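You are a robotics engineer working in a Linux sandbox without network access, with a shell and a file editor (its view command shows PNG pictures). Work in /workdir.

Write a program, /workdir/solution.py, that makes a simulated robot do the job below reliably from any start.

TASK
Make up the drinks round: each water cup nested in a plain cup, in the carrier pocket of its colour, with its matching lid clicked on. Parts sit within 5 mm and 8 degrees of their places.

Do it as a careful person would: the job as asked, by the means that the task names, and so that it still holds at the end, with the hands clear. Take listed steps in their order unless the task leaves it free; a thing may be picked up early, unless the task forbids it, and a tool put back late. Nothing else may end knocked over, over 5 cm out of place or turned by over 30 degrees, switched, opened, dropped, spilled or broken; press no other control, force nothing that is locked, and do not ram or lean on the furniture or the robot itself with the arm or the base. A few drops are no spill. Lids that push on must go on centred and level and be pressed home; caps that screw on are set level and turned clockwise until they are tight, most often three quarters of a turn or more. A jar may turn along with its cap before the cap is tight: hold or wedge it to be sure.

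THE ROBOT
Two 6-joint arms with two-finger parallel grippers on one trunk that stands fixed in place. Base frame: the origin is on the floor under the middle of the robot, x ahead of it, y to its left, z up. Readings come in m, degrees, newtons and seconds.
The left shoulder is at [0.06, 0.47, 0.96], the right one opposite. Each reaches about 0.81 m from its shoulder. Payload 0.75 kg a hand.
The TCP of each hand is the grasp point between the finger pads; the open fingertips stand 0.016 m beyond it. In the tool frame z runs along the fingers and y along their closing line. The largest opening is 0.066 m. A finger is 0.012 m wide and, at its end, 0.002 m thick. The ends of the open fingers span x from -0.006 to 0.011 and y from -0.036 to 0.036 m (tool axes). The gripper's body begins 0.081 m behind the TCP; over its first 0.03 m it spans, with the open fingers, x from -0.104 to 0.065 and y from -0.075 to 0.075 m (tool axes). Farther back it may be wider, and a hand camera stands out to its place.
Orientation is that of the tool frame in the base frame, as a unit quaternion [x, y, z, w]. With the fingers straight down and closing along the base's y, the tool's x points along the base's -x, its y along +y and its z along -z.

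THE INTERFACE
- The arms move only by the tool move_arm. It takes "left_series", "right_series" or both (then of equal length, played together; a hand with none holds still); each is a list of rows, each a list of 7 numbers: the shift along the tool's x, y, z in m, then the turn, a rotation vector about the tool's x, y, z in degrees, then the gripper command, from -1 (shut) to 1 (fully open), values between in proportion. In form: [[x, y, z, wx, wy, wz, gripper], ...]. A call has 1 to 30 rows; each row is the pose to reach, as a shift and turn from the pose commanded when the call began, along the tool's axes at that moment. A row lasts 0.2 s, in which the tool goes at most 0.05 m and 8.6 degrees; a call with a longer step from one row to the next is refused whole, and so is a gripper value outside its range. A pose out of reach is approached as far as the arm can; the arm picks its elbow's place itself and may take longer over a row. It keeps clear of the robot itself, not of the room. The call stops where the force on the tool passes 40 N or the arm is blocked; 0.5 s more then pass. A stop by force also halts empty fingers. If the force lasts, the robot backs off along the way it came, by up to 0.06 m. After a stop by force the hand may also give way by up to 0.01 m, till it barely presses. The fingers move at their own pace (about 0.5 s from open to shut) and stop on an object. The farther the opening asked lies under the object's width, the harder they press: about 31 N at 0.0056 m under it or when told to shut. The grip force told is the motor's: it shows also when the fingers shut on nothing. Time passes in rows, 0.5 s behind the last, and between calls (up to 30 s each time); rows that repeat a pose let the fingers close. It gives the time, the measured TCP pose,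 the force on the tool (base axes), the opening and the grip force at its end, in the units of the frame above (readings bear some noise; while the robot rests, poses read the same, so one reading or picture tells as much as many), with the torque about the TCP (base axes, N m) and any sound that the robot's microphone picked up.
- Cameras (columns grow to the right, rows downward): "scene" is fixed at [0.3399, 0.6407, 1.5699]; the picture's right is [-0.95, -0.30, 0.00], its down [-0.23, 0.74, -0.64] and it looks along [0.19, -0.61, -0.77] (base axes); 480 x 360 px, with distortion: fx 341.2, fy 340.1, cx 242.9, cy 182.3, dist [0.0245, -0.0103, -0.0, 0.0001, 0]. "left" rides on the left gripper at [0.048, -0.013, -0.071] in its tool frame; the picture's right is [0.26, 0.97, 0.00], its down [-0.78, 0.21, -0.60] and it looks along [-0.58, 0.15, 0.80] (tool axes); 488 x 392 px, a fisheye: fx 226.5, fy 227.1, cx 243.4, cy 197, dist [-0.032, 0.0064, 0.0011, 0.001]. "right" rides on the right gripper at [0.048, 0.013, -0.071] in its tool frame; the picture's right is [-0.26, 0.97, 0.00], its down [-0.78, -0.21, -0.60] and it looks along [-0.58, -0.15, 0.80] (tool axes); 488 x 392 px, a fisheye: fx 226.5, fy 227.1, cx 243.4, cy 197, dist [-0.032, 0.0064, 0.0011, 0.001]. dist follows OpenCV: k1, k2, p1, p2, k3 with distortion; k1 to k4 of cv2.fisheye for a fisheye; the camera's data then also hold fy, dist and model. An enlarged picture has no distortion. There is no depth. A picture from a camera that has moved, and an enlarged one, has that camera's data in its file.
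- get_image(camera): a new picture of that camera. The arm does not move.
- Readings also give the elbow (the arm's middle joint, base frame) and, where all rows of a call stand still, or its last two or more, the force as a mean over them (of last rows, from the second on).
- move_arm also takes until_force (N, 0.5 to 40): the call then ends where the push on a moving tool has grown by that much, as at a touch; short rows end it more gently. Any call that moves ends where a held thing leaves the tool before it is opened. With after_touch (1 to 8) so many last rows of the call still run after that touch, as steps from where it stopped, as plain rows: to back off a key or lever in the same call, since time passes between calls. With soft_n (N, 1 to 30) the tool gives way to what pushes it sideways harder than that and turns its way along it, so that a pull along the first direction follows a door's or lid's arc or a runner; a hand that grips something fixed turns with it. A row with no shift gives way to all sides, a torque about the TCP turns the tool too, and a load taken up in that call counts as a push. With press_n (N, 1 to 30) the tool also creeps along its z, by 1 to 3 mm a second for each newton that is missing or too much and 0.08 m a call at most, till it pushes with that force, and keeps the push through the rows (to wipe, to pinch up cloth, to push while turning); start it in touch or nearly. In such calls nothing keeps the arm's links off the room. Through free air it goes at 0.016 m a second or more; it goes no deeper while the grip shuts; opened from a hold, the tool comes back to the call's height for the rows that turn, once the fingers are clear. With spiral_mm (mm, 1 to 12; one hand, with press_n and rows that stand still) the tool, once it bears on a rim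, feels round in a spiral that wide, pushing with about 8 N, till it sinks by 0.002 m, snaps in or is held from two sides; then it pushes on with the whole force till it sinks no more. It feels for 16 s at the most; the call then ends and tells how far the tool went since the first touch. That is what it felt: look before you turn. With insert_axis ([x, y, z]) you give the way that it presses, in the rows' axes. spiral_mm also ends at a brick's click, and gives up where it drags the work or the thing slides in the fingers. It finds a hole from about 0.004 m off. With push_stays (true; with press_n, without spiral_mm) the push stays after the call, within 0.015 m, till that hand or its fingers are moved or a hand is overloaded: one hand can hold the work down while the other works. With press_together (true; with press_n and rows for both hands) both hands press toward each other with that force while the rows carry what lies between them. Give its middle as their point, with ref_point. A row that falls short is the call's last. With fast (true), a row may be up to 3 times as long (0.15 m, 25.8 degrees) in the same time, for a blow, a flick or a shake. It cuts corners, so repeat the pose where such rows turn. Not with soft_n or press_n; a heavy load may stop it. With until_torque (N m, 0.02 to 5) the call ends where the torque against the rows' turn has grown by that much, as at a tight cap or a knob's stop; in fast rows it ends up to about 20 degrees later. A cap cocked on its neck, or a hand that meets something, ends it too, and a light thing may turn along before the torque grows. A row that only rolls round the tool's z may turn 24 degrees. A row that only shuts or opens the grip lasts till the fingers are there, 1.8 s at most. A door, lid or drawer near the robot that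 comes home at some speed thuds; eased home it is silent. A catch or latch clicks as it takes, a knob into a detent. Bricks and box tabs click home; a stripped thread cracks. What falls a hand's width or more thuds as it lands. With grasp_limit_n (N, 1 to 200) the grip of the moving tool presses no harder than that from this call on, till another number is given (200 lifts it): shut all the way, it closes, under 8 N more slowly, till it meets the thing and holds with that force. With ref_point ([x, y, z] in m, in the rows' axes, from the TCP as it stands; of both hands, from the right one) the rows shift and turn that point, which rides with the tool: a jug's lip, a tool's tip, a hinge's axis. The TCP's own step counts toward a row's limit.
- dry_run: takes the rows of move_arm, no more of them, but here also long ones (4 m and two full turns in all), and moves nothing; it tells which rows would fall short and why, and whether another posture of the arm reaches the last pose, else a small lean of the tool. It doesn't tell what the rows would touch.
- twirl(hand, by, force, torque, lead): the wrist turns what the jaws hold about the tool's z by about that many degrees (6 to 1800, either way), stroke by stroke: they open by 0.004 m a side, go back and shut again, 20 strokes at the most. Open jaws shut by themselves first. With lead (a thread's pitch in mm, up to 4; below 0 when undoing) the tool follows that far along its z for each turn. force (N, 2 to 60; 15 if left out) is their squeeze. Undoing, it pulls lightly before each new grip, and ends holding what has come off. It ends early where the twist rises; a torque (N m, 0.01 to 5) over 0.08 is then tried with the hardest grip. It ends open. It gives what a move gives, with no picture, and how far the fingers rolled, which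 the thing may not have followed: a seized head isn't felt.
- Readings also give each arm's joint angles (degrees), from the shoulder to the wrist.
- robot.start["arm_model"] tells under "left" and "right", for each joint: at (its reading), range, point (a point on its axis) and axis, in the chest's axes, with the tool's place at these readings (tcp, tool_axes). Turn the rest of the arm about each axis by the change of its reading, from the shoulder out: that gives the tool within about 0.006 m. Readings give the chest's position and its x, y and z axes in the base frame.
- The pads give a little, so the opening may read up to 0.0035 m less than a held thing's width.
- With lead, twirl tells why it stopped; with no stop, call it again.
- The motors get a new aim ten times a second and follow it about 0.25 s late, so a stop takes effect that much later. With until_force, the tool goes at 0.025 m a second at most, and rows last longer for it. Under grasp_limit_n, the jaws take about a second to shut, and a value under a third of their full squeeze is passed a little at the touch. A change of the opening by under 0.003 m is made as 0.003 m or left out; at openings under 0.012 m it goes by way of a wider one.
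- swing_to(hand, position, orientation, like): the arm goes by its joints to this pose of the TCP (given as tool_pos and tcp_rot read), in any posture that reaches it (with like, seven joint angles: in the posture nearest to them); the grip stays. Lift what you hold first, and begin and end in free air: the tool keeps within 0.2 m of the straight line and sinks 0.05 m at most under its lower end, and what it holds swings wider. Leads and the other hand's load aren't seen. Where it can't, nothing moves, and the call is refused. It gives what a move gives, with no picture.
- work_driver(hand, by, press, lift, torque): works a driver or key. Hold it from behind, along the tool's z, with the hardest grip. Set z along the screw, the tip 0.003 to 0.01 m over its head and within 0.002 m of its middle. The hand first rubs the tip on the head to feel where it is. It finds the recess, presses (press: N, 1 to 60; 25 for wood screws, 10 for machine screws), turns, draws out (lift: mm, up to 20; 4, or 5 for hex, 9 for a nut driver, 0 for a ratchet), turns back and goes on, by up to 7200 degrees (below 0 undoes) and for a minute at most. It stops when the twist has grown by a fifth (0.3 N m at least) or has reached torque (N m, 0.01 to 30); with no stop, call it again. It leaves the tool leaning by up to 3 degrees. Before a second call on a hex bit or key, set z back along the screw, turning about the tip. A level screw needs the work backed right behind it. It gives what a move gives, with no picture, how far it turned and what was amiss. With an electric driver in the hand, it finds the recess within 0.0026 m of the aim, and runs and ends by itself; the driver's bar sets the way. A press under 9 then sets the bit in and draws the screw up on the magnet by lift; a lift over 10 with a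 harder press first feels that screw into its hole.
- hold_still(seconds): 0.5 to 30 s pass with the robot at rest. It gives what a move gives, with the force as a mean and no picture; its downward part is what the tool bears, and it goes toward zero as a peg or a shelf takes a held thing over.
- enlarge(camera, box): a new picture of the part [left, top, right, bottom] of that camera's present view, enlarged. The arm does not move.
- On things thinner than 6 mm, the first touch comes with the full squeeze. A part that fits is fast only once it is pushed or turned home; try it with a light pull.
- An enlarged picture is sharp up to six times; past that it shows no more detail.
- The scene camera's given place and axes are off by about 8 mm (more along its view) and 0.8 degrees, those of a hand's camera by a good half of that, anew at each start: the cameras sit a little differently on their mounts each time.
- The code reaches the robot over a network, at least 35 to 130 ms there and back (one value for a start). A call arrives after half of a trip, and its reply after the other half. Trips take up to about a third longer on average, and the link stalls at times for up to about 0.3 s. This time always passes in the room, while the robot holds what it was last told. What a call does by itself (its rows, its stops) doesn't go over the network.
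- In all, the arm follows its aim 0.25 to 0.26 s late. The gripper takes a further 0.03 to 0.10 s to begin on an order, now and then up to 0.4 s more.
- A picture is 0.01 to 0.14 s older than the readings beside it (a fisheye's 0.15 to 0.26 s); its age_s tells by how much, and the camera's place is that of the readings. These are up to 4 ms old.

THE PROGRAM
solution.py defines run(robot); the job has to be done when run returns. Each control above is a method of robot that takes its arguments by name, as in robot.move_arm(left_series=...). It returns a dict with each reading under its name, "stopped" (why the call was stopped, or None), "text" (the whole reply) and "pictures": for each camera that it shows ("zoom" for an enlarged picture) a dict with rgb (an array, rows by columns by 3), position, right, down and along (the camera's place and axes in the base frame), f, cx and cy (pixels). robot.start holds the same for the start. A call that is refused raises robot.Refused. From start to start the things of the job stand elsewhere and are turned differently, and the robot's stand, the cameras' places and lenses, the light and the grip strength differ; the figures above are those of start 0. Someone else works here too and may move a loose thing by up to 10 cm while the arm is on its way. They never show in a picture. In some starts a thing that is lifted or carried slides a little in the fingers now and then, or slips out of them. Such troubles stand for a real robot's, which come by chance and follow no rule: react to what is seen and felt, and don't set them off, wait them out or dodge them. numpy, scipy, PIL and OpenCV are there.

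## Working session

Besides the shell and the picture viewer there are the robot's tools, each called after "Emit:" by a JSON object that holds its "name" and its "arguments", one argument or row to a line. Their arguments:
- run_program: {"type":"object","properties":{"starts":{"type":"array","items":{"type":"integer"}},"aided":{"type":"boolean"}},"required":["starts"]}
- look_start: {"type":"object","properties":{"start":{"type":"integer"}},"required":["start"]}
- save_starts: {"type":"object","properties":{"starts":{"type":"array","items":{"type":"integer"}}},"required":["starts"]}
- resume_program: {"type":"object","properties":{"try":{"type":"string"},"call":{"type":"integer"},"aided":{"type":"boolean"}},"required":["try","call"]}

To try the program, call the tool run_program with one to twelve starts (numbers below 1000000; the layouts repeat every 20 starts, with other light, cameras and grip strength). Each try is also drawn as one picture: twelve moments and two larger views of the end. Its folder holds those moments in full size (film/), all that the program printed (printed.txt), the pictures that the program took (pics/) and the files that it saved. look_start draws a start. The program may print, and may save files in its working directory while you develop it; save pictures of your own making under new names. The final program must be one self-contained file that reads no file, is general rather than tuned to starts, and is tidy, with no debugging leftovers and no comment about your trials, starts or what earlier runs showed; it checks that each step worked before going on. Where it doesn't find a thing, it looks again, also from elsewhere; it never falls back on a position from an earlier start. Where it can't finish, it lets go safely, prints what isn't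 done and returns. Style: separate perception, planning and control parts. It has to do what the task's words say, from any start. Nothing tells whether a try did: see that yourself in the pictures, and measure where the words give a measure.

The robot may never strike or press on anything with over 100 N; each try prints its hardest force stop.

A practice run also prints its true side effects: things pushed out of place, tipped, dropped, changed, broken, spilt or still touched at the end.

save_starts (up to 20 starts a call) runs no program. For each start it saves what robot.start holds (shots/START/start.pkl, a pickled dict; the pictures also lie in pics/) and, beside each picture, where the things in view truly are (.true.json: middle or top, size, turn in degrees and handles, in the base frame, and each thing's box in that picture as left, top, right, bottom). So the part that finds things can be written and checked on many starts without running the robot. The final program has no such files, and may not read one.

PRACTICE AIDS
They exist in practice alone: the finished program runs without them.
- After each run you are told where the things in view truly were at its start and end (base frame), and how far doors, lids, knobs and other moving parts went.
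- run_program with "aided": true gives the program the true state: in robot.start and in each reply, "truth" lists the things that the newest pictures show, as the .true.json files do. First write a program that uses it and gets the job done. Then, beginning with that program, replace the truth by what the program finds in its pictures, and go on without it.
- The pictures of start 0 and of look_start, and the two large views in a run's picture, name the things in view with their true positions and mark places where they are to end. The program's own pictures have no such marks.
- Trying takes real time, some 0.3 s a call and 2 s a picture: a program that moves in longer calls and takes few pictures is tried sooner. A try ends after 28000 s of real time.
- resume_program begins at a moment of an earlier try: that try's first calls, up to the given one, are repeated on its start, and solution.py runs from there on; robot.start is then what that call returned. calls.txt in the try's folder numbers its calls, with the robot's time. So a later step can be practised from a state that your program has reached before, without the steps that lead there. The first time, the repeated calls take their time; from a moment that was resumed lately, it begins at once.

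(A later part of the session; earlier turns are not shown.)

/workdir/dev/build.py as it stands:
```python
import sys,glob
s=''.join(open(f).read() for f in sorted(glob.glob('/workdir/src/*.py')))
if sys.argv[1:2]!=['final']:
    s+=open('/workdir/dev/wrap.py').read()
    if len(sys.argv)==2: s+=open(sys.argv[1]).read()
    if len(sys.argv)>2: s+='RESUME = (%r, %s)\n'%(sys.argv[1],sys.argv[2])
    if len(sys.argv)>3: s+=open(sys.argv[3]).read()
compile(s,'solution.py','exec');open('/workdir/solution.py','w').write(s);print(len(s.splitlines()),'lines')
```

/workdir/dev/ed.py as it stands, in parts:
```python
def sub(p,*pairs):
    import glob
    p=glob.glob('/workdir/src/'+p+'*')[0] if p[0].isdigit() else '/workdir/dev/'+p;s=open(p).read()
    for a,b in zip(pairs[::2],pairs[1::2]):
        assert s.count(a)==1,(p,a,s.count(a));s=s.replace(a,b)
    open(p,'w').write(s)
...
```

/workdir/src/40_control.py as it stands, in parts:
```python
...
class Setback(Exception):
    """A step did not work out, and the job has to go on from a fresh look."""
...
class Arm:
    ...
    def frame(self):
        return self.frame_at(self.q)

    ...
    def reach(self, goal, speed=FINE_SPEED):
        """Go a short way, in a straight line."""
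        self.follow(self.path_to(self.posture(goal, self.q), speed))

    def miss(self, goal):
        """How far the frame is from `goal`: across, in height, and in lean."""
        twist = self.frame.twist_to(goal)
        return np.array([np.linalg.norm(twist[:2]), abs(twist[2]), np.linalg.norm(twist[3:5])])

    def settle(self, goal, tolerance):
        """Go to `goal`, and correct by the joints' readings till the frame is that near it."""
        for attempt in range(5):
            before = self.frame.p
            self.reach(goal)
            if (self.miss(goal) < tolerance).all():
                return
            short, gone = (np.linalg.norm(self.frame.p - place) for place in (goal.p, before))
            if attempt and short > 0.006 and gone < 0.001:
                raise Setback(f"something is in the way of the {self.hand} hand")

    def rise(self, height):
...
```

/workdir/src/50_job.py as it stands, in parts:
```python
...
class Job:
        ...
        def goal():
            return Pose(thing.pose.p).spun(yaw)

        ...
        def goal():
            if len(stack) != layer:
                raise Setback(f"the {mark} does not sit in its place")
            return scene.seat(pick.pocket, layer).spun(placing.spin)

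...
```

```bash
cd /workdir; cat src/30_planning.py; cat dev/wrap.py dev/g1.py dev/rl.py dev/ed.py
```

```text
# ======================================================================================
# Planning: which hand takes which part, by which grip, and where it sets it down
# ======================================================================================

TILTS, TURNS = np.arange(0, 57, 4) * DEG, np.arange(0, 360, 6) * DEG
RELAY_COST, SKEW_COST = 8.0, 60.0  # of setting a part down on the way, and of a lid left askew
# Points of the left hand that could meet a neighbour: its camera's underside and its body.
HAND_POINTS = np.array(
    [[x, y, z] for x, z in ((0.058, -0.063), (0.066, -0.08)) for y in (-0.031, -0.02, -0.009, 0.002)]
    + [[x, y, z] for x, z in ((0.037, -0.081), (0.045, -0.11)) for y in np.linspace(-0.075, 0.075, 7)])
FINGER_POINTS = np.vstack([TIP_FRONT, TIP_BACK, FINGER_HEEL, FINGER_ROOT[:3]]
                          + [TIP_FRONT + share * (FINGER_KNEE - TIP_FRONT) for share in (0.25, 0.5, 0.75)])


def open_width(thing):
    """How far the fingers stand open on their way to and from a part."""
    return 0.059 if thing.kind == "lid" else OPENING


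def closing(thing):
    """The opening asked for, and the force allowed, to hold a part.  A plain cup cracks easily."""
    if thing.kind == "lid":
        return 0.04, 10.0
    return (0.04, 3.0) if thing.colour == "white" else (0.047, 9.0)


def grip_on(thing, tilt):
    """The tool's pose in the part's frame, for a grip across a cup's rim or a lid's boss."""
    if thing.kind == "lid":
        pad, height = np.array([0.0055, 0, 0.0105]) + tilt * np.array([0.0025, 0, 0.002]), 0.0125
    else:
        pad, height = np.array([0.0045, 0, 0.001 if thing.colour == "white" else 0.004]), 0.061
    axes = tool_axes(0, tilt)
    return Pose(height * UP - axes @ pad, axes)


def release_height(thing):
    """How far over its seat a part is let go, so that the fingertips stay off the rim below."""
    return 0.004 if thing.kind == "cup" and thing.colour != "white" else 0.0


def distance_to(thing, points):
    """How far the points are from a thing, taken as a column that stands on the tray."""
    local = thing.pose.inverse() @ points
    if thing.kind == "carrier":
        beside = np.abs(local[..., :2]).max(-1) - CARRIER_HALF
    else:
        beside = np.hypot(local[..., 0], local[..., 1]) - LID_RADIUS
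    return np.maximum(beside, local[..., 2] - thing.height)


@dataclass
class Pick:
    hand: str
    thing: Thing
    grip: Pose  # the tool in the part's frame
    pocket: int
    cost: float
    origin: Pose | None = None  # where the part stood when the fingers shut on it


@dataclass
class Placing:
    spot: Pose | None  # where on the tray the part is set down; None for its seat in the carrier
    spin: float  # by how much the part is turned there


class Planner:
    """Rates a part's grips, laid out by tilt and by turn about the part, at places of the map."""

    def __init__(self, scene, thing, pocket):
        self.scene, self.thing = scene, thing
        self.seat = scene.seat(pocket, len(scene.stacks[pocket])).shifted(release_height(thing) * UP)
        self.pocket, self.grips = pocket, [grip_on(thing, tilt) for tilt in TILTS]
        self.skew_costs = np.where((TURNS > 0) & (thing.kind == "lid"), SKEW_COST, 0.0)
        self.arrivals = {hand: self.onward(self.rate(hand, self.seat), self.skew_costs)
                         for hand in HANDS}

    def rate(self, hand, pose, grips=None):
        """The cost of each grip with the part at `pose`.  Measured `grips` get more leeway."""
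        chain, leeway, grips = self.scene.bodies[hand].chain, grips is not None, grips or self.grips
        spins = np.array([pose.spun(angle).R for angle in TURNS])
        axes = np.array([spins @ grip.R for grip in grips])
        places = np.array([spins @ grip.p for grip in grips]) + pose.p
        tilt = np.arccos(np.clip(-axes[..., 2, 2], -1, 1))
        cost = ((tilt - 16 * DEG) / (22 * DEG)) ** 2
        for lift in (0, carrying_height(self.scene) - pose.p[2]):
            bends = chain.bends(places + lift * UP, axes)
            _, _, elbow, roll, bend, spin = np.moveaxis(bends, -1, 0) / DEG
            joints = chain.joints_for(bends)
            room = np.minimum(joints - chain.limits[:, 0], chain.limits[:, 1] - joints).min(-1)
            fits = ((elbow > 19 - 5 * leeway) & (room > (2.5 - 1.5 * leeway) * DEG) & (np.abs(spin) < 150)
                    & (np.abs(roll) < np.where(bend > 10, 70, 35) + 10 * leeway))
            strain = ((np.maximum(55 - elbow, 0) / 20) ** 3 + (roll / 45) ** 2 + (spin / 130) ** 2
                      + np.exp(-(bend / 12) ** 2) + 10 * np.exp(-np.abs(room) / (3 * DEG)))
            cost = cost + np.where(fits, strain / 2, np.inf)
        gap = self.clearance(hand, places, axes, pose)
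        crowding = (np.maximum(0.016 - gap, 0) / 0.006) ** 2
        return np.where(gap > 0.005 - 0.003 * leeway, cost + crowding, np.inf)

    def clearance(self, hand, places, axes, pose):
        fingers = [on_finger(FINGER_POINTS, side, open_width(self.thing)) for side in (-1, 1)]
        points = np.vstack([HAND_POINTS * [1, 1 if hand == "left" else -1, 1], *fingers])
        points = places[..., None, :] + points @ axes.swapaxes(-1, -2)
        gap = points[..., :len(HAND_POINTS), 2].min(-1) - TRAY_Z - 0.003
        for other in self.scene.things:
            apart = np.linalg.norm((other.pose.p - pose.p)[:2])
            if other is self.scene.carrier or (other is not self.thing and 0.04 < apart < 0.19):
                gap = np.minimum(gap, distance_to(other, points).min(-1))
        return gap

    @staticmethod
    def onward(costs, spin_costs):
        """For each grip, the least cost of setting the part down, over all spins of the part."""
        return np.min([np.roll(costs, -k, axis=1) + extra for k, extra in enumerate(spin_costs)], axis=0)

    def spots(self):
        """Free places on the tray, each with the cost of finishing from there for each spin."""
        scene = self.scene
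        known = np.vstack([scene.footing, (scene.carrier.pose @ (0.06 * CORNERS))[:, :2]])
        sides = ConvexHull(known).equations
        others = [other for other in scene.things if other is not self.thing]
        for x in np.arange(known[:, 0].min(), known[:, 0].max(), 0.025):
            for y in np.arange(known[:, 1].min(), known[:, 1].max(), 0.025):
                spot = standing((x, y))
                if (sides @ [x, y, 1]).max() > 0.005 or np.linalg.norm(spot.p - self.seat.p) > 0.33:
                    continue
                gap = min(distance_to(other, spot.p) for other in others) - LID_RADIUS
                if gap > 0.012:
                    rates = {hand: self.rate(hand, spot) for hand in HANDS}
                    finish = [min((np.roll(rates[hand], -k, axis=1) + self.arrivals[hand]).min()
                                  for hand in HANDS) for k in range(len(TURNS))]
                    yield spot, rates, np.array(finish) + RELAY_COST + 0.02 / gap

    def allows(self, hand, grip):
        """Whether the hand can take the part by this grip where the part now stands."""
        return np.isfinite(self.rate(hand, self.thing.pose, [grip])[0, 0])

    def pick(self, relay):
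        """The best way to take the part, straight to its seat or else by way of a free spot."""
        after = dict(self.arrivals)
        for _, rates, finish in self.spots() if relay else []:
            after = {hand: np.minimum(after[hand], self.onward(rates[hand], finish)) for hand in HANDS}
        totals = np.array([self.rate(hand, self.thing.pose) + after[hand] for hand in HANDS])
        hand, tilt, spin = np.unravel_index(totals.argmin(), totals.shape)
        grip = Pose([0, 0, 0]).spun(TURNS[spin]) @ self.grips[tilt]
        return Pick(HANDS[hand], self.thing, grip, self.pocket, totals.min())

    def placing(self, hand, grip):
        """The best place for the part as it is now held; None if the hand can reach none."""
        costs = self.rate(hand, self.seat, [grip])[0] + self.skew_costs
        options = [(costs.min(), Placing(None, TURNS[costs.argmin()]))]
        for spot, _, finish in self.spots() if costs.min() > 2 * RELAY_COST else []:
            costs = self.rate(hand, spot, [grip])[0] + np.minimum(finish, 2 * SKEW_COST)
            options.append((costs.min(), Placing(spot, TURNS[costs.argmin()])))
        cost, placing = min(options, key=lambda option: option[0])
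        return placing if np.isfinite(cost) else None


def carrying_height(scene):
    """The height at which the foot of a carried part clears everything else."""
    return max([TRAY_Z + CUP_HEIGHT] + [thing.top[2] for thing in scene.things]) + 0.024


def next_pick(scene, pockets):
    """The next transfer.  Far pockets come first, since the hand reaches over the near ones."""
    def remoteness(pocket):
        return min(np.linalg.norm(scene.seat(pocket, 0).p - body.chain.shoulder)
                   for body in scene.bodies.values())

    picks, best = [], None
    for pocket in sorted(pockets, key=remoteness, reverse=True):
        planners = [Planner(scene, thing, pocket) for thing in scene.loose
                    if str(thing) == str(scene.next_part(pocket))]
        for relay in (False, True):
            picks += [planner.pick(relay) for planner in planners]
            best = min(picks, key=lambda pick: pick.cost, default=None)
            if best and best.cost < (4 if relay else 1.6) * RELAY_COST:
                return best
    return best if best and np.isfinite(best.cost) else None


def viewpoint(chain, place):
    """A tool pose, high over the tray, whose camera has `place` in the clear part of its view."""
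    offset = np.asarray(place)[:2] - chain.shoulder[:2]
    reach = np.clip(np.linalg.norm(offset) - 0.09, 0.25, 0.56)
    tilt = np.interp(reach, (0.44, 0.56), (8 * DEG, 24 * DEG))
    return Pose([*(chain.shoulder[:2] + reach * unit(offset)), 1.0], tool_axes(bearing(offset), tilt))


def parking(chain, tilt):
    """A tool pose that is out of the other arm's way."""
    azimuth = -math.copysign(15 * DEG, chain.shoulder[1])
    place = chain.shoulder + turn(UP * azimuth) @ [0.23 + 0.2 * math.sin(tilt), 0, 0.08]
    return Pose(place, tool_axes(azimuth, tilt))




# ---------------- development wrapper (not part of the final program) ----------------
import io, pickle, time, traceback, os
np.set_printoptions(precision=1, suppress=True, linewidth=220)
class _P(pickle.Pickler):
    def persistent_id(s, o):
        if isinstance(o, _Robot): return ('robot', '')
        if isinstance(o, type) and o.__name__ == 'Refused': return ('refused', '')
        if isinstance(o, type) and globals().get(o.__name__) is o and o.__module__ == Pose.__module__: return ('class', o.__name__)
class _U(pickle.Unpickler):
    robot = None
    def persistent_load(s, k): return s.robot if k[0] == 'robot' else getattr(s.robot, 'Refused', KeyError) if k[0] == 'refused' else globals()[k[1]]
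    def find_class(s, m, n): return getattr(s.robot, 'Refused', KeyError) if n == 'Refused' else super().find_class(m, n)
def _dumps(o):
    f = io.BytesIO(); _P(f).dump(o); return f.getvalue()
def _loads(b, robot=None):
    u = _U(io.BytesIO(b)); u.robot = robot; o = u.load(); job = o[0] if isinstance(o, tuple) else o
    for t in job.scene.things + [a.held for a in job.arms.values() if a.held]:
        if not hasattr(t, 'clicked'): t.clicked = False
    return o
_LOG, _LOOKS, _CALLS, _CHECK = [], [], [], {}
def _say(*a): _LOG.append(' '.join(str(x) for x in a))
_print = print
def print(*a): _say('PRINT', *a); _print(*a)
class _Robot:
    def __init__(s, r):
        s.r, s.start, s.Refused, s.n, s.truth, s.t = r, r.start, r.Refused, 0, None, 0
    def __getattr__(s, name):
        if name.startswith('__'): raise AttributeError(name)
        def call(**kw):
            s.n += 1; r = getattr(s.r, name)(**kw); s.t = r.get('time_s', s.t)
            if name == 'get_image': s.pic = r['pictures'][kw['camera']]; s.truth = r.get('truth')
            _CALLS.append((s.n, name, kw, {k: v for k, v in r.items() if k not in ('pictures', 'text')}))
            odd = {k: v for k, v in r.items() if not k.startswith(('left_', 'right_', 'chest', 'left joints allow', 'right joints allow')) and k not in ('text', 'pictures', 'truth', 'time_s', 'taken') and v is not None}
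            if odd: _say('   #%d ODD' % s.n, {k: v for k, v in odd.items() if not k.startswith('stopped in')})
            return r
        return call
def _short(t): return ''.join(w[0] for w in str(t).split()) if t.kind != 'carrier' else 'C'
def _radial(arm, v):
    a = bearing(arm.frame.p - arm.chain.shoulder); return turn(UP * -a) @ v
def _wrap(cls, name):
    def deco(f):
        g = getattr(cls, name); setattr(cls, name, lambda s, *a, **k: f(g, s, *a, **k))
    return deco
@_wrap(Arm, 'follow')
def _(g, s, path):
    q0 = s.q.copy()
    try: g(s, path)
    finally:
        d = s.frame_at(path[-1]).twist_to(s.frame)
        _say('   #%d %s move n%d err' % (s.robot.n, s.hand[0], len(path)), _radial(s, d[:3]) * 1000, _radial(s, d[3:]) / DEG, 'want', np.round((path[-1] - q0) / DEG, 2).tolist(), 'miss', np.round((s.q - path[-1]) / DEG, 2).tolist(), 'F', s.reply[s.hand + '_ft_force'])
@_wrap(Arm, 'set_fingers')
def _(g, s, o, *a):
    f = s.frame; g(s, o, *a)
    _say('   #%d fingers %.3f -> %.4f force %s drift' % (s.robot.n, o, s.opening, s.reply[s.hand + '_finger_force']), _radial(s, s.frame.p - f.p) * 1000)
@_wrap(Arm, 'push')
def _(g, s, q, f):
    g(s, q, f); d = s.frame_at(q).twist_to(s.frame)
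    _say('   #%d push %d' % (s.robot.n, f), _radial(s, d[:3]) * 1000, _radial(s, d[3:]) / DEG, 'F', _radial(s, np.array(s.reply[s.hand + '_ft_force'])), 'op', s.opening)
@_wrap(Job, 'look')
def _(g, s, arm):
    state, t0, f0, g0 = _dumps(s), time.time(), arm.body.tool(arm.q)[0], arm.grip
    try: return g(s, arm)
    finally:
        R = arm.robot; pic = dict(R.pic); pic['rgb'] = cv2.imencode('.png', np.asarray(pic['rgb']))[1]
        _LOOKS.append(dict(n=R.n, hand=arm.hand, state=state, pic=pic, truth=R.truth))
        d = f0.twist_to(arm.body.tool(arm.q)[0]); held = ''
        if arm.held:
            e = (f0 @ g0.inverse()).twist_to(f0 @ arm.grip.inverse())
            held = 'HELD %.2f sq%.3f %s %s' % (arm.held.match or 0, arm.held.squeeze, _radial(arm, e[:3]) * 1000, _radial(arm, e[3:]) / DEG)
        _say('  #%d LOOK%d %s t%.0f' % (R.n, len(_LOOKS) - 1, arm.hand[0], R.t), _radial(arm, d[:3]) * 1000, _radial(arm, d[3:]) / DEG, held,
             ' '.join('%s:%.0f' % (_short(t), 100 * t.match) for t in s.scene.things if t.match is not None),
             'MISSING %d' % len(s.scene.missing([a.held for a in s.arms.values() if a.held])) if s.scene.missing([a.held for a in s.arms.values() if a.held]) else '')
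@_wrap(Job, 'steer')
def _(g, s, arm, mark, goal, h, tol):
    g(s, arm, mark, goal, h, tol); d = goal().shifted(h * UP).twist_to(arm.frame)
    _say('  steered z%.3f' % (goal().p[2] + h), _radial(arm, d[:3]) * 1000, _radial(arm, d[3:]) / DEG, 'q', arm.q / DEG)
@_wrap(Job, 'take')
def _(g, s, p):
    _say('TAKE', p.hand, p.thing, p.thing.pose.p * 1000, 'pocket', p.pocket, 'tilt %.0f cost %.1f' % (np.degrees(np.arccos(-p.grip.R[2, 2])), p.cost)); g(s, p)
@_wrap(Job, 'deliver')
def _(g, s, p):
    t, pocket = p.thing, p.pocket; _say(' DELIVER', t); g(s, p)
    st = s.scene.stacks[pocket]
    if t in st:
        d = s.scene.seat(pocket, st.index(t)).twist_to(t.pose); _say(' SEATED', t, d[:3] * 1000, d[3:] / DEG, t.match, t.pose.p * 1000)
@_wrap(Job, 'step')
def _(g, s):
    R = s.arms['left'].robot; _CHECK[R.n] = _dumps((s, None, None)); _say('STEP at call', R.n); return g(s)
@_wrap(Job, 'recover')
def _(g, s, *a):
    s._n = getattr(s, '_n', 0) + 1
    if s._n > MAX_SETBACKS: raise RuntimeError('too many setbacks')
    return g(s, *a)
MAX_SETBACKS = 10
_run = run
def run(robot):
    R = _Robot(robot); t0 = time.time()
    try:
        if RESUME:
            R.n = RESUME[1]
            D = pickle.load(open('/workdir/runs/%s/dev.pkl' % RESUME[0], 'rb'))
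            if R.n in D['check']: job, hand, pocket = _loads(D['check'][R.n], R)
            else:
                L = [L for L in D['looks'] if L['n'] == R.n + 1][0]; job, hand, pocket = _loads(L['state'], R), L['hand'], None
            experiment(job, hand, pocket, R)
        elif 'fresh' in globals(): fresh(Job(R), R)
        else: _run(R)
    except BaseException as e:
        if type(e).__name__ in ('KeyboardInterrupt', 'SystemExit'): raise
        _say(traceback.format_exc()); _print(traceback.format_exc()[-500:])
    finally:
        _print('calls', R.n, 'looks', len(_LOOKS), 'robot time', R.t, 'wall %.0f' % (time.time() - t0))
        open('log.txt', 'w').write('\n'.join(_LOG) + '\n')
        pickle.dump(dict(looks=_LOOKS, calls=_CALLS, check=_CHECK, truth=robot.start.get('truth')), open('dev.pkl', 'wb'))
def experiment(job, hand, pocket, R):
    job.carry_out()
RESUME = None
from rl import *
for run in sys.argv[1:]:
    D=dev(run);print(run);prev=None
    for n,name,kw,r in D['calls']:
        for h in HANDS:
            if h+'_series' in kw and (r[h+'_finger_force']>1 or r.get('heard') or r['stopped']):
                g=(kw[h+'_series'][-1][6]+1)*33
                print('  ',n,h[0],'ask %.1f lim %s'%(g,kw.get('grasp_limit_n')),'op %.1f F %.1f'%(r[h+'_opening']*1000,r[h+'_finger_force']),r.get('heard') or '',(r['stopped'] or '')[:18],end=';')
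    print()
"""replay looks: rl.py RUN i j k ...  (draws overlays after re-running each look)"""
from lib import *
import copy
S=load('50');exec(open('/workdir/dev/wrap.py').read(),S.__dict__);exec(open('/workdir/dev/draw.py').read(),S.__dict__)
globals().update({k:v for k,v in S.__dict__.items() if k[:2]!='__' and k!='print'})
def dev(run): return pickle.load(open(glob.glob('/workdir/runs/%s*/dev.pkl'%run)[0],'rb'))
class Fake:
    n=0;t=0;truth=None
    def __init__(s,L): s.pic=dict(L['pic']);s.pic['rgb']=cv2.imdecode(s.pic['rgb'],1);s.n=L['n']
    def get_image(s,camera): return {'pictures':{camera:s.pic}}
def replay(L,job=None):
    R=Fake(L);job=job or S._loads(L['state'],R);arm=job.arms[L['hand']];arm.robot=R;views=[];v0=arm.view
    def view(): views.append(v0());return views[-1]
    type(arm).view,keep=(lambda s:view()),type(arm).view
    try: job.look(arm)
    except S.Setback as e: print('SETBACK',e)
    type(arm).view=keep
    return job,views[0]
if __name__=='__main__':
    D=dev(sys.argv[1]);ims=[]
    for i in map(int,sys.argv[2:]):
        job,v=replay(D['looks'][i]);print(i,S._LOG[-1]);ims.append(dbg_draw(v.picture,job.scene.located+v.held))
    mont(ims,'/workdir/pics/m.png',min(3,len(ims)) if len(ims)!=4 else 2,1,1 if len(ims)==1 else .8 if len(ims) in(2,4) else .6)
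def sub(p,*pairs):
    import glob
    p=glob.glob('/workdir/src/'+p+'*')[0] if p[0].isdigit() else '/workdir/dev/'+p;s=open(p).read()
    for a,b in zip(pairs[::2],pairs[1::2]):
        assert s.count(a)==1,(p,a,s.count(a));s=s.replace(a,b)
    open(p,'w').write(s)
def cut(p,a,b,new):
    import glob
    p=glob.glob('/workdir/src/'+p+'*')[0] if p[0].isdigit() else '/workdir/dev/'+p;s=open(p).read()
    assert s.count(a)==1,(a,s.count(a));i=s.index(a);j=s.index(b,i) if b else len(s)
    open(p,'w').write(s[:i]+new+s[j:])
```

```bash
cd /workdir; for s in 0 10 11 12 16 19; do echo "== $s"; cat runs/015_start$s/printed.txt; grep -E "SEATED|ODD" runs/015_start$s/log.txt | cut -c1-150; done; ls runs/015_start0
```

```text
== 0
The round is made up.
calls 325 looks 101 robot time 597.4 wall 898
 SEATED plain cup [0.7 1.1 0.5] [ -0.2  -0.  -60. ] 0.9782608695652174 [626.9 -35.3 759.3]
 SEATED plain cup [-0.1 -0.2  0.7] [  0.    0.1 -24. ] 1.0 [621.3  55.2 759.5]
 SEATED plain cup [-0.1  1.3  0.3] [ -0.1   0.1 -24. ] 0.9645029304775612 [534.3 -40.1 759.2]
 SEATED plain cup [-0.1  0.3  0.5] [ -0.3   0.3 -30. ] 0.9842757194788877 [530.   50.4 759.3]
 SEATED blue water cup [-0.1 -2.   1.1] [   0.1   -0.1 -174. ] 0.9281277670282189 [626.8 -37.3 773.7]
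 SEATED red water cup [-1.2 -0.2 -0.4] [  -0.5   -1.  -144. ] 1.0 [620.3  54.9 772.1]
 SEATED yellow water cup [-0.1 -0.3 -1.3] [  -0.2   -0.4 -168. ] 0.9843191506573501 [534.5 -40.2 771.1]
 SEATED green water cup [ 0.5 -0.6  1.4] [   0.3   -0.5 -150. ] 1.0 [530.2  50.7 773.7]
   #244 ODD {'heard': 'snap'}
 SEATED blue lid [-1.7  0.6 -1.4] [ 0.2  0.9 -0.9] 0.930291830041674 [624.5 -36.6 829.6]
   #269 ODD {'heard': 'snap'}
 SEATED red lid [ 0.8  0.6 -2. ] [-0.2  0.3  1. ] 0.916020734610382 [620.1  56.3 827.9]
   #294 ODD {'heard': 'snap'}
 SEATED yellow lid [-1.  -0.6 -1.3] [0.3 0.2 0.2] 0.972596606515923 [533.5 -41.4 828.1]
   #321 ODD {'heard': 'snap'}
 SEATED green lid [-0.4  0.7 -1.9] [ 0.1  0.  -0.5] 0.9858930761837257 [529.1  51.2 829.8]
== 10
Setback: the blue lid has moved
The round is made up.
calls 370 looks 119 robot time 695.0 wall 1034
 SEATED plain cup [-0.7  1.   0.3] [  0.   0. -24.] 1.0 [627.3  -2.  759.3]
 SEATED plain cup [-1.  -0.5  0.7] [ -0.4   0.  -36.1] 0.9999999999999998 [631.2 -95.  759.4]
 SEATED plain cup [-0.6  0.2  0.2] [  0.1   0.1 -18. ] 0.9656076094346706 [536.   -6.5 759.1]
 SEATED plain cup [0.8 0.8 0.8] [ -0.4   0.  -48. ] 1.0 [541.2 -98.4 759.6]
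 SEATED red water cup [0.  0.1 0.1] [   0.2   -0.3 -162. ] 0.9117934539422453 [627.1  -2.3 772.5]
 SEATED blue water cup [ 0.5  0.7 -0.8] [  0.3   0.1 180. ] 0.9836845512568263 [631.7 -95.4 771.5]
 SEATED green water cup [ 1.  -0.1 -0.4] [  -0.2   -0.1 -150.1] 1.0000000000000002 [536.5  -7.7 772.1]
 SEATED yellow water cup [-0.6 -2.2 -0.7] [   0.2   -0.6 -162. ] 1.0 [ 540.5 -100.3  771.8]
   #268 ODD {'heard': 'snap'}
 SEATED red lid [-0.3 -0.6 -0.2] [-0.6  0.6 -1. ] 0.8281504579065898 [626.9  -2.5 830.8]
   #316 ODD {'heard': 'snap'}
 SEATED blue lid [-0.8 -0.8 -0.8] [-0.9 -0.1 -0.1] 0.8277552089022463 [631.2 -95.1 828.1]
   #337 ODD {'heard': 'snap'}
 SEATED green lid [-1.   0.3 -2.1] [-0.2  0.3 -0.2] 1.0 [535.8  -7.3 827.6]
   #366 ODD {'heard': 'snap'}
 SEATED yellow lid [-0.8  0.6 -2. ] [0.2 0.  0.6] 1.0 [539.9 -99.8 827.9]
== 11
The round is made up.
calls 325 looks 111 robot time 613.1 wall 929
 SEATED plain cup [-0.2  1.5 -0.3] [   0.1   -0.3 -113.9] 1.0 [632.4 -24.1 758.1]
 SEATED plain cup [ 0.3 -0.3  0.5] [  -0.3   -0.2 -114. ] 0.9999999999999999 [ 634.1 -117.4  758.9]
 SEATED plain cup [1.  0.6 0.2] [  -0.6    0.3 -120. ] 0.9848804682698652 [542.7 -25.7 758.9]
 SEATED plain cup [0.8 0.3 0.3] [   0.1   -0.2 -126. ] 0.980597441055605 [ 542.7 -118.2  758.9]
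 SEATED red water cup [ 1.6  0.6 -0.8] [  -1.    0. -156.] 1.0 [633.1 -24.1 771.2]
 SEATED blue water cup [-1.5 -0.1 -1.8] [  -0.6    0.2 -174. ] 0.9658067340167724 [ 632.8 -118.4  770.4]
 SEATED green water cup [-0.  -0.8 -0.7] [  -0.1   -0.6 -150. ] 0.9841243471743547 [543.1 -26.4 771.6]
 SEATED yellow water cup [ 0.2  0.  -1.6] [  -0.6   -1.1 -162. ] 0.9838729944353521 [ 543.  -118.5  770.7]
   #255 ODD {'heard': 'snap'}
 SEATED red lid [-0.7 -0.2 -0.8] [-0.7  0.6 -2.3] 0.883742011416476 [632.9 -24.4 828.2]
   #275 ODD {'heard': 'snap'}
 SEATED blue lid [ 0.5 -0.5 -0.4] [-0.3 -0.7 -0.4] 0.9721800412681003 [ 633.5 -118.5  828. ]
   #298 ODD {'heard': 'snap'}
 SEATED green lid [-0.5 -0.9 -0.2] [0.3 0.4 0.1] 0.9593923369844508 [542.7 -27.  829.2]
   #321 ODD {'heard': 'snap'}
 SEATED yellow lid [-1.2 -1.3 -1. ] [0.3 0.  0.5] 0.9696969696969697 [ 542.5 -118.5  827.9]
== 12
Setback: the red lid has moved
The round is made up.
calls 269 looks 93 robot time 495.2 wall 769
 SEATED plain cup [-0.7 -0.8  0.6] [ -0.1   0.1 -24. ] 0.9844804197843192 [538.8   4.5 759.3]
 SEATED plain cup [-0.1  0.2  0.5] [ -0.4  -0.  -23.9] 1.0 [448.4  -3.9 759.4]
 SEATED plain cup [ 0.2 -0.6  0.4] [ -0.2  -0.5 -30. ] 0.9999999999999999 [530.2  96.5 759.2]
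 SEATED plain cup [0.3 0.5 0.7] [ -0.4   0.1 -24. ] 1.0000000000000002 [439.1  87.8 759.7]
 SEATED red water cup [-0.8  0.9 -0.5] [  0.4   0.1 -89.8] 0.9999999999999999 [538.7   5.  771.9]
 SEATED blue water cup [ 0.  -0.1  0.2] [ -0.    0.1 -84. ] 1.0 [448.1  -4.8 772.5]
 SEATED green water cup [0.7 0.8 2.7] [  0.4  -0.4 -66. ] 1.0 [530.2  95.8 775. ]
 SEATED yellow water cup [0.7 0.7 1.2] [  0.2  -0.3 -72. ] 1.0 [439.5  87.4 773.6]
   #186 ODD {'heard': 'snap'}
 SEATED red lid [-0.2  0.7 -1.2] [-0.8  0.4  1.4] 1.0 [538.1   4.8 827.8]
   #215 ODD {'heard': 'snap'}
 SEATED blue lid [-0.8  0.6 -3.2] [ 0.   0.1 -0.8] 0.9836065573770492 [447.4  -3.3 827.9]
   #240 ODD {'heard': 'snap'}
 SEATED green lid [-0.3  0.6 -1.6] [-0.6 -0.1  0.2] 0.9576690743306799 [529.9  97.2 830.7]
   #265 ODD {'heard': 'snap'}
 SEATED yellow lid [-1.2  0.1 -2.2] [-0.2  0.6  1.4] 0.8148148148148148 [438.3  88.2 829.8]
== 16
Setback: something is in the way of the left hand
The round is made up.
calls 307 looks 102 robot time 562.0 wall 920
 SEATED plain cup [0.2 0.6 0.6] [ -0.3   0.2 -30. ] 0.9842126508884609 [528.5 104.8 759.4]
 SEATED plain cup [ 0.3 -0.1  0.7] [-0.2  0.1 -6. ] 1.0 [529.9 195.8 759.3]
 SEATED plain cup [ 0.2 -0.3  0.4] [ -0.4   0.1 -30. ] 0.9999999999999999 [436.5 105.1 759.3]
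 SEATED plain cup [-0.1  0.5  0.3] [ -0.4  -0.2 -12. ] 1.0 [437.5 197.6 759.2]
 SEATED red water cup [-2.1 -0.6 -0.9] [ -0.4  -0.  -60. ] 0.9839907618617374 [526.4 104.2 771.7]
 SEATED green water cup [-0.5  0.1 -1.2] [ -0.3   0.4 -42. ] 0.9837426978198852 [529.5 195.8 771. ]
 SEATED blue water cup [ 0.6 -0.7 -0.6] [ -0.8  -0.5 -78. ] 0.9841390907187677 [437.  104.5 771.6]
 SEATED yellow water cup [-0.6 -0.  -2. ] [ -0.   -1.  -77.9] 0.973955092436397 [436.5 198.3 769.9]
   #213 ODD {'heard': 'snap'}
 SEATED red lid [ 0.3 -0.1 -0.8] [-0.2 -0.3  0.2] 1.0 [527.2 104.2 828.2]
   #248 ODD {'heard': 'snap'}
 SEATED green lid [-1.5  1.  -1.7] [-0.5  0.1 -0.1] 1.0 [528.6 196.9 826.8]
   #271 ODD {'heard': 'snap'}
 SEATED blue lid [-0.9  1.5 -1.3] [ 0.   0.5 -0.4] 1.0 [437.4 105.7 828. ]
   #303 ODD {'heard': 'snap'}
 SEATED yellow lid [ 0.1 -0.3 -2.1] [-0.3 -0.1  1.2] 0.9016393442622951 [436.7 197.7 826.9]
== 19
The round is made up.
calls 283 looks 98 robot time 531.1 wall 791
 SEATED plain cup [-0.8 -1.   0.7] [  -0.3    0.1 -114. ] 1.0 [589.5   9.6 759.4]
 SEATED plain cup [0.4 0.  0.7] [  -0.3   -0.1 -120. ] 0.9693096863797872 [591.2 102.4 759.3]
 SEATED plain cup [ 0.7 -0.5  0.5] [  -0.6    0.1 -126. ] 1.0 [498.7  10.7 759.3]
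 SEATED plain cup [ 0.1 -0.2  0.5] [  -0.2   -0.2 -102. ] 0.9841824629440536 [498.9 103.  759.3]
 SEATED blue water cup [0.3 0.5 1.6] [  -0.3    0.9 -174. ] 0.8540864952311293 [590.1   9.7 774. ]
 SEATED red water cup [-1.4  0.2 -0.4] [  -0.4   -0.4 -126. ] 0.9840935139175638 [590.2 102.5 771.8]
 SEATED yellow water cup [ 0.2 -0.  -0.9] [  -0.6    0.1 -150. ] 0.9833128139129415 [499.3  10.4 771.5]
 SEATED green water cup [ 0.4  0.4 -1.3] [   0.8   -0.3 -144. ] 1.0 [499.3 103.1 771.3]
   #201 ODD {'heard': 'snap'}
 SEATED blue lid [-0.8  1.3 -1.7] [0.3 0.6 0.3] 0.9181234937395675 [589.5  10.5 830.5]
   #225 ODD {'heard': 'snap'}
 SEATED red lid [-0.5  0.4 -1.8] [-0.2 -0.4  0.3] 0.9854981815867064 [590.  102.7 827.4]
   #246 ODD {'heard': 'snap'}
 SEATED yellow lid [-1.1  0.9 -1.9] [-0.4  0.2  0.7] 1.0 [498.4  11.1 827.8]
   #279 ODD {'heard': 'snap'}
 SEATED green lid [-0.4 -0.8 -1.3] [-0.1  0.6  1.6] 0.9204571758226743 [498.2 101.7 827.8]
calls.txt
dev.pkl
film
film.png
log.txt
pics
printed.txt
solution.py
```

```bash
cd /workdir; grep -n -B22 -A14 "in the way" runs/015_start16/log.txt | cut -c1-260
```

```text
109-STEP at call 82
110- DELIVER plain cup
111-   #83 l move n8 err [ 0.6 -1.6 -0.3] [ 0.  -0.1  0.1] want [10.21, 22.53, -29.75, 0.86, 6.99, -3.32] miss [0.23, 0.07, -0.02, -0.12, -0.14, 0.36] F [-11.4, 8.2, -1.0]
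112-  #84 LOOK31 l t155 [-0.4 -0.1 -0.7] [-0.1  0.1 -0. ] HELD 0.93 sq0.136 [ 0.2 -0.  -0.6] [-0.   0.1  0. ] C:98 gl:100 rl:100 yl:97 pc:100 
113-   #85 l move n9 err [-0.3  0.6 -0.8] [-0.1 -0.1 -0.2] want [-0.22, 4.46, 3.73, 0.06, -8.32, -0.36] miss [-0.13, -0.03, 0.26, 0.22, -0.35, -0.44] F [2.7, -1.5, 4.5]
114-  #86 LOOK32 l t158 [0.2 0.2 0.3] [0.  0.  0.1] HELD 0.96 sq0.139 [-0.2 -0.   0.5] [ 0.  -0.1 -0. ] C:100 rl:100 yl:100 pc:69 pc:96 
115-  steered z0.795 [-0.4  0.7 -0. ] [ 0.  -0.2 -0.1] q [ 34.6  21.3 102.5   3.4  41.3   1.6]
116-   #87 l move n7 err [-0.7  0.2  0.5] [ 0.   0.1 -0. ] want [0.11, 4.2, 1.27, -0.03, -5.3, 0.19] miss [-0.01, -0.08, -0.0, -0.06, 0.23, 0.0] F [3.3, -1.2, 5.8]
117-   #88 fingers 0.066 -> 0.0655 force 0.0 drift [ 0.1 -0.7  0.1]
118-   #89 l move n9 err [1.1 0.9 1.9] [ 0.1 -0.1  0.2] want [-0.0, -8.71, -5.2, -0.12, 13.9, 0.15] miss [-0.03, -0.04, -0.32, -0.22, 0.25, 0.31] F [0.2, 0.9, -6.4]
119-  #90 LOOK33 l t167 [-0.  -0.4 -0. ] [-0.   0.1 -0.1]  C:94 gl:100 rl:100 yl:93 pc:96 pc:97 pc:98 pc:100 
120- SEATED plain cup [-0.1  0.5  0.3] [ -0.4  -0.2 -12. ] 1.0 [437.5 197.6 759.2]
121-STEP at call 90
122-TAKE left red water cup [ 340.1 -138.8  755.1] pocket 3 tilt 32 cost 1.8
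123-   #91 l move n11 err [-2.  -1.  -3.7] [-0.2 -0.  -0. ] want [29.24, 33.28, -53.67, 0.6, 4.81, 0.27] miss [0.02, -0.59, 1.84, 0.2, -1.28, -0.06] F [-10.5, 22.8, -2.6]
124-  #92 LOOK34 l t170 [ 0.4  0.2 -2.3] [ 0.1  0.  -0.1]  rwc:98 bwc:100 ywc:84 gwc:100 
125-   #93 l move n10 err [-1.9 -1.5 -4.1] [-0.   0.5 -0.4] want [-0.07, 3.72, 4.6, 0.12, -8.32, -0.27] miss [0.07, 0.27, 0.11, 0.25, 0.11, -0.41] F [1.4, -3.8, 4.2]
126-   #94 l move n1 err [ 1.2 -0.8  0.8] [-0.2 -0.3 -0.1] want [-0.08, -0.27, -0.11, -0.23, -0.11, 0.37] miss [-0.01, -0.02, -0.01, 0.31, -0.25, -0.25] F [-2.6, 3.7, -6.3]
127-  #95 LOOK35 l t175 [ 0.2 -0.1 -0. ] [0.1 0.  0. ]  rwc:99 bwc:100 ywc:92 gwc:100 
128-  steered z0.779 [ 1.3 -0.5  0.8] [-0.1 -0.3 -0.1] q [63.9 53.1 51.   4.4 45.2  1.9]
129-   #96 l move n6 err [-2.3  0.3 -5.5] [0.2 0.7 0. ] want [-0.0, 1.88, 1.14, -0.1, -2.76, 0.08] miss [0.04, 0.53, -0.19, -0.28, 0.36, 0.16] F [-2.6, 5.4, 2.7]
130-   #97 l move n1 err [-2.5  0.3 -5.7] [0.1 0.6 0. ] want [-0.04, -0.53, 0.19, 0.26, -0.36, -0.12] miss [0.0, 0.43, 0.06, -0.12, 0.14, 0.09] F [-0.2, 0.0, -4.7]
131:PRINT Setback: something is in the way of the left hand
132-   #98 l move n10 err [-0.3  0.8  0.8] [0.1 0.2 0.2] want [-0.0, -5.85, -7.44, -0.22, 13.29, 0.31] miss [0.01, 0.15, -0.51, -0.27, 0.56, 0.31] F [-1.6, 2.4, -6.8]
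133-STEP at call 98
134-TAKE left red water cup [ 340.1 -138.6  755.1] pocket 3 tilt 32 cost 1.8
135-   #99 l move n1 err [1.1 0.8 3.4] [ 0.1 -0.3 -0. ] want [0.02, -0.16, 0.75, 0.25, -1.43, -0.15] miss [-0.05, -0.09, -0.41, -0.03, 0.23, -0.07] F [12.0, -23.0, 0.9]
136-  #100 LOOK36 l t184 [-0.2 -0.1 -0.1] [-0.1  0.1  0. ]  rwc:99 bwc:100 ywc:82 gwc:100 
137-   #101 l move n11 err [-1.  -0.9 -3.3] [-0.1  0.  -0.1] want [0.02, 3.65, 6.44, 0.22, -9.88, -0.4] miss [0.05, -0.01, 0.65, 0.09, -0.61, -0.05] F [-1.6, 2.9, 2.8]
138-  #102 LOOK37 l t188 [0.2 0.2 0.1] [-0.   0.   0.1]  rwc:99 bwc:99 ywc:93 gwc:100 
139-  steered z0.779 [-0.7 -0.4 -3.1] [-0.1  0.   0. ] q [63.9 53.1 51.7  4.2 44.8  2.1]
140-   #103 l move n5 err [-2.  -0.8 -2.2] [-0.   0.4 -0. ] want [-0.02, 1.84, 0.55, 0.01, -2.43, -0.1] miss [0.05, -0.0, 0.32, 0.05, 0.06, -0.01] F [-2.5, 3.9, 3.8]
141-   #104 l move n1 err [0.5 0.2 1.2] [ 0.2 -0.  -0. ] want [-0.05, 0.0, -0.32, -0.05, -0.06, 0.0] miss [0.07, 0.01, -0.25, -0.32, 0.21, 0.17] F [-5.5, 11.8, -1.7]
142-  #105 LOOK38 l t192 [ 0.   0.  -0.5] [ 0.1 -0.1 -0.1]  rwc:89 bwc:100 gwc:100 
143-  steered z0.755 [0.6 0.3 0.8] [ 0.3 -0.1 -0.1] q [64.  54.9 52.   3.9 42.6  2.2]
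144-   #106 fingers 0.047 -> 0.0541 force 5.6 drift [1.4 0.4 0.8]
145-   #107 l move n9 err [-0.2  1.4 -0.1] [0.2 0.  0.2] want [-0.0, -5.35, -7.28, -0.2, 12.63, 0.28] miss [-0.02, -0.06, 0.13, -0.35, -0.05, 0.19] F [6.5, -12.1, -2.6]
```

```bash
cd /workdir/dev; cat > /tmp/e.py <<'EOF'
import sys; sys.path.insert(0,'/workdir/dev')
from ed import *
sub('40','''        for attempt in range(5):
            before = self.frame.p
            self.reach(goal)
            if (self.miss(goal) < tolerance).all():
                return
            short, gone = (np.linalg.norm(self.frame.p - place) for place in (goal.p, before))
            if attempt and short > 0.006 and gone < 0.001:
                raise Setback(f"something is in the way of the {self.hand} hand")
''','''        learnt = self.lag_errors.copy()
        for attempt in range(5):
            before = self.frame.p
            self.reach(goal)
            if (self.miss(goal) < tolerance).all():
                return
            place = self.frame.p
            if attempt and place[2] > goal.p[2] + 0.005 and np.linalg.norm(place - before) < 0.001:
                self.lag_errors = learnt
                raise Setback(f"something is in the way of the {self.hand} hand")
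''')
EOF
python3 /tmp/e.py; python3 build.py; export OMP_NUM_THREADS=1; python3 g1.py 015_start0 015_start16 | cut -c1-1500; for s in 0 10 11 12 16 19; do grep -c "push 2 " ../runs/015_start$s/log.txt; done
```

```text
1920 lines
015_start0
   24 l ask 40.0 lim None op 55.4 F 1.5  ;   26 l ask 40.0 lim None op 55.4 F 1.5  ;   27 l ask 40.0 lim None op 55.4 F 1.4  ;   29 l ask 40.0 lim None op 55.4 F 1.5  ;   41 r ask 40.0 lim 3.0 op 51.1 F 3.1  ;   42 r ask 40.0 lim None op 51.2 F 2.7  ;   44 r ask 40.0 lim None op 51.2 F 3.2  ;   46 r ask 40.0 lim None op 51.2 F 3.0  ;   47 r ask 40.0 lim None op 51.2 F 4.3  ;   49 r ask 40.0 lim None op 51.2 F 3.5  ;   63 l ask 40.0 lim 3.0 op 49.6 F 2.2  ;   64 l ask 40.0 lim None op 49.9 F 3.9  ;   66 l ask 40.0 lim None op 49.9 F 3.7  ;   68 l ask 40.0 lim None op 49.9 F 3.8  ;   69 l ask 40.0 lim None op 49.9 F 4.5  ;   70 l ask 40.0 lim None op 49.9 F 4.7  ;   72 l ask 40.0 lim None op 49.9 F 4.8  ;   84 l ask 40.0 lim 3.0 op 50.6 F 3.5  ;   85 l ask 40.0 lim None op 50.8 F 3.8  ;   87 l ask 40.0 lim None op 50.8 F 3.9  ;   89 l ask 40.0 lim None op 50.8 F 3.6  ;   90 l ask 40.0 lim None op 50.8 F 3.7  ;   91 l ask 40.0 lim None op 50.8 F 4.3  ;   92 l ask 40.0 lim None op 50.8 F 3.3  ;   94 l ask 40.0 lim None op 50.8 F 3.8  ;   107 l ask 40.0 lim 3.0 op 54.6 F 1.2  ;   110 l ask 40.0 lim None op 54.6 F 1.7  ;   112 l ask 40.0 lim None op 54.6 F 1.4  ;   114 l ask 40.0 lim None op 54.6 F 1.3  ;   125 r ask 47.0 lim 9.0 op 54.2 F 8.6  ;   126 r ask 47.0 lim None op 53.6 F 6.8  ;   128 r ask 47.0 lim None op 53.6 F 6.9  ;   130 r ask 47.0 lim None op 53.6 F 6.5  ;   131 r ask 47.0 lim None op 53.6 F 5.8  ;   133 r ask 47.0 lim None op 53.6 F 6.5  ;   134 r ask 47.0 lim Non
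015_start16
   24 l ask 40.0 lim 3.0 op 50.6 F 2.7  ;   25 l ask 40.0 lim None op 50.6 F 3.4  ;   27 l ask 40.0 lim None op 50.6 F 3.9  ;   29 l ask 40.0 lim None op 50.6 F 3.6  ;   31 l ask 40.0 lim None op 50.8 F 3.9  ;   42 l ask 40.0 lim 3.0 op 52.4 F 2.3  ;   43 l ask 40.0 lim None op 52.4 F 2.5  ;   45 l ask 40.0 lim None op 52.4 F 2.6  ;   47 l ask 40.0 lim None op 52.4 F 2.4  ;   48 l ask 40.0 lim None op 52.4 F 2.8  ;   50 l ask 40.0 lim None op 52.4 F 2.1  ;   62 l ask 40.0 lim 3.0 op 52.2 F 2.4  ;   63 l ask 40.0 lim None op 52.2 F 2.4  ;   65 l ask 40.0 lim None op 52.2 F 2.2  ;   67 l ask 40.0 lim None op 52.2 F 1.7  ;   68 l ask 40.0 lim None op 52.2 F 3.0  ;   70 l ask 40.0 lim None op 52.2 F 2.4  ;   80 l ask 40.0 lim 3.0 op 50.6 F 3.4  ;   81 l ask 40.0 lim None op 50.6 F 3.2  ;   83 l ask 40.0 lim None op 50.6 F 3.1  ;   85 l ask 40.0 lim None op 50.6 F 4.0  ;   87 l ask 40.0 lim None op 50.6 F 3.6  ;   106 l ask 47.0 lim 9.0 op 54.1 F 5.6  ;   107 l ask 47.0 lim None op 52.9 F 7.6  ;   109 l ask 47.0 lim None op 52.9 F 7.1  ;   111 l ask 47.0 lim None op 52.9 F 6.8  ;   113 l ask 47.0 lim None op 52.9 F 7.0  ;   124 r ask 47.0 lim 9.0 op 53.4 F 6.9  ;   125 r ask 47.0 lim None op 53.4 F 6.5  ;   127 r ask 47.0 lim None op 52.2 F 7.3  ;   128 r ask 47.0 lim None op 52.2 F 7.4  ;   130 r ask 47.0 lim None op 52.2 F 6.9  ;   142 l ask 47.0 lim 9.0 op 54.3 F 5.5  ;   143 l ask 47.0 lim None op 53.1 F 7.2  ;   145 l ask 47.0 lim None op 53.1 F 7.0  ;   147 l ask 47.0 lim No
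4
4
4
5
7
4
```

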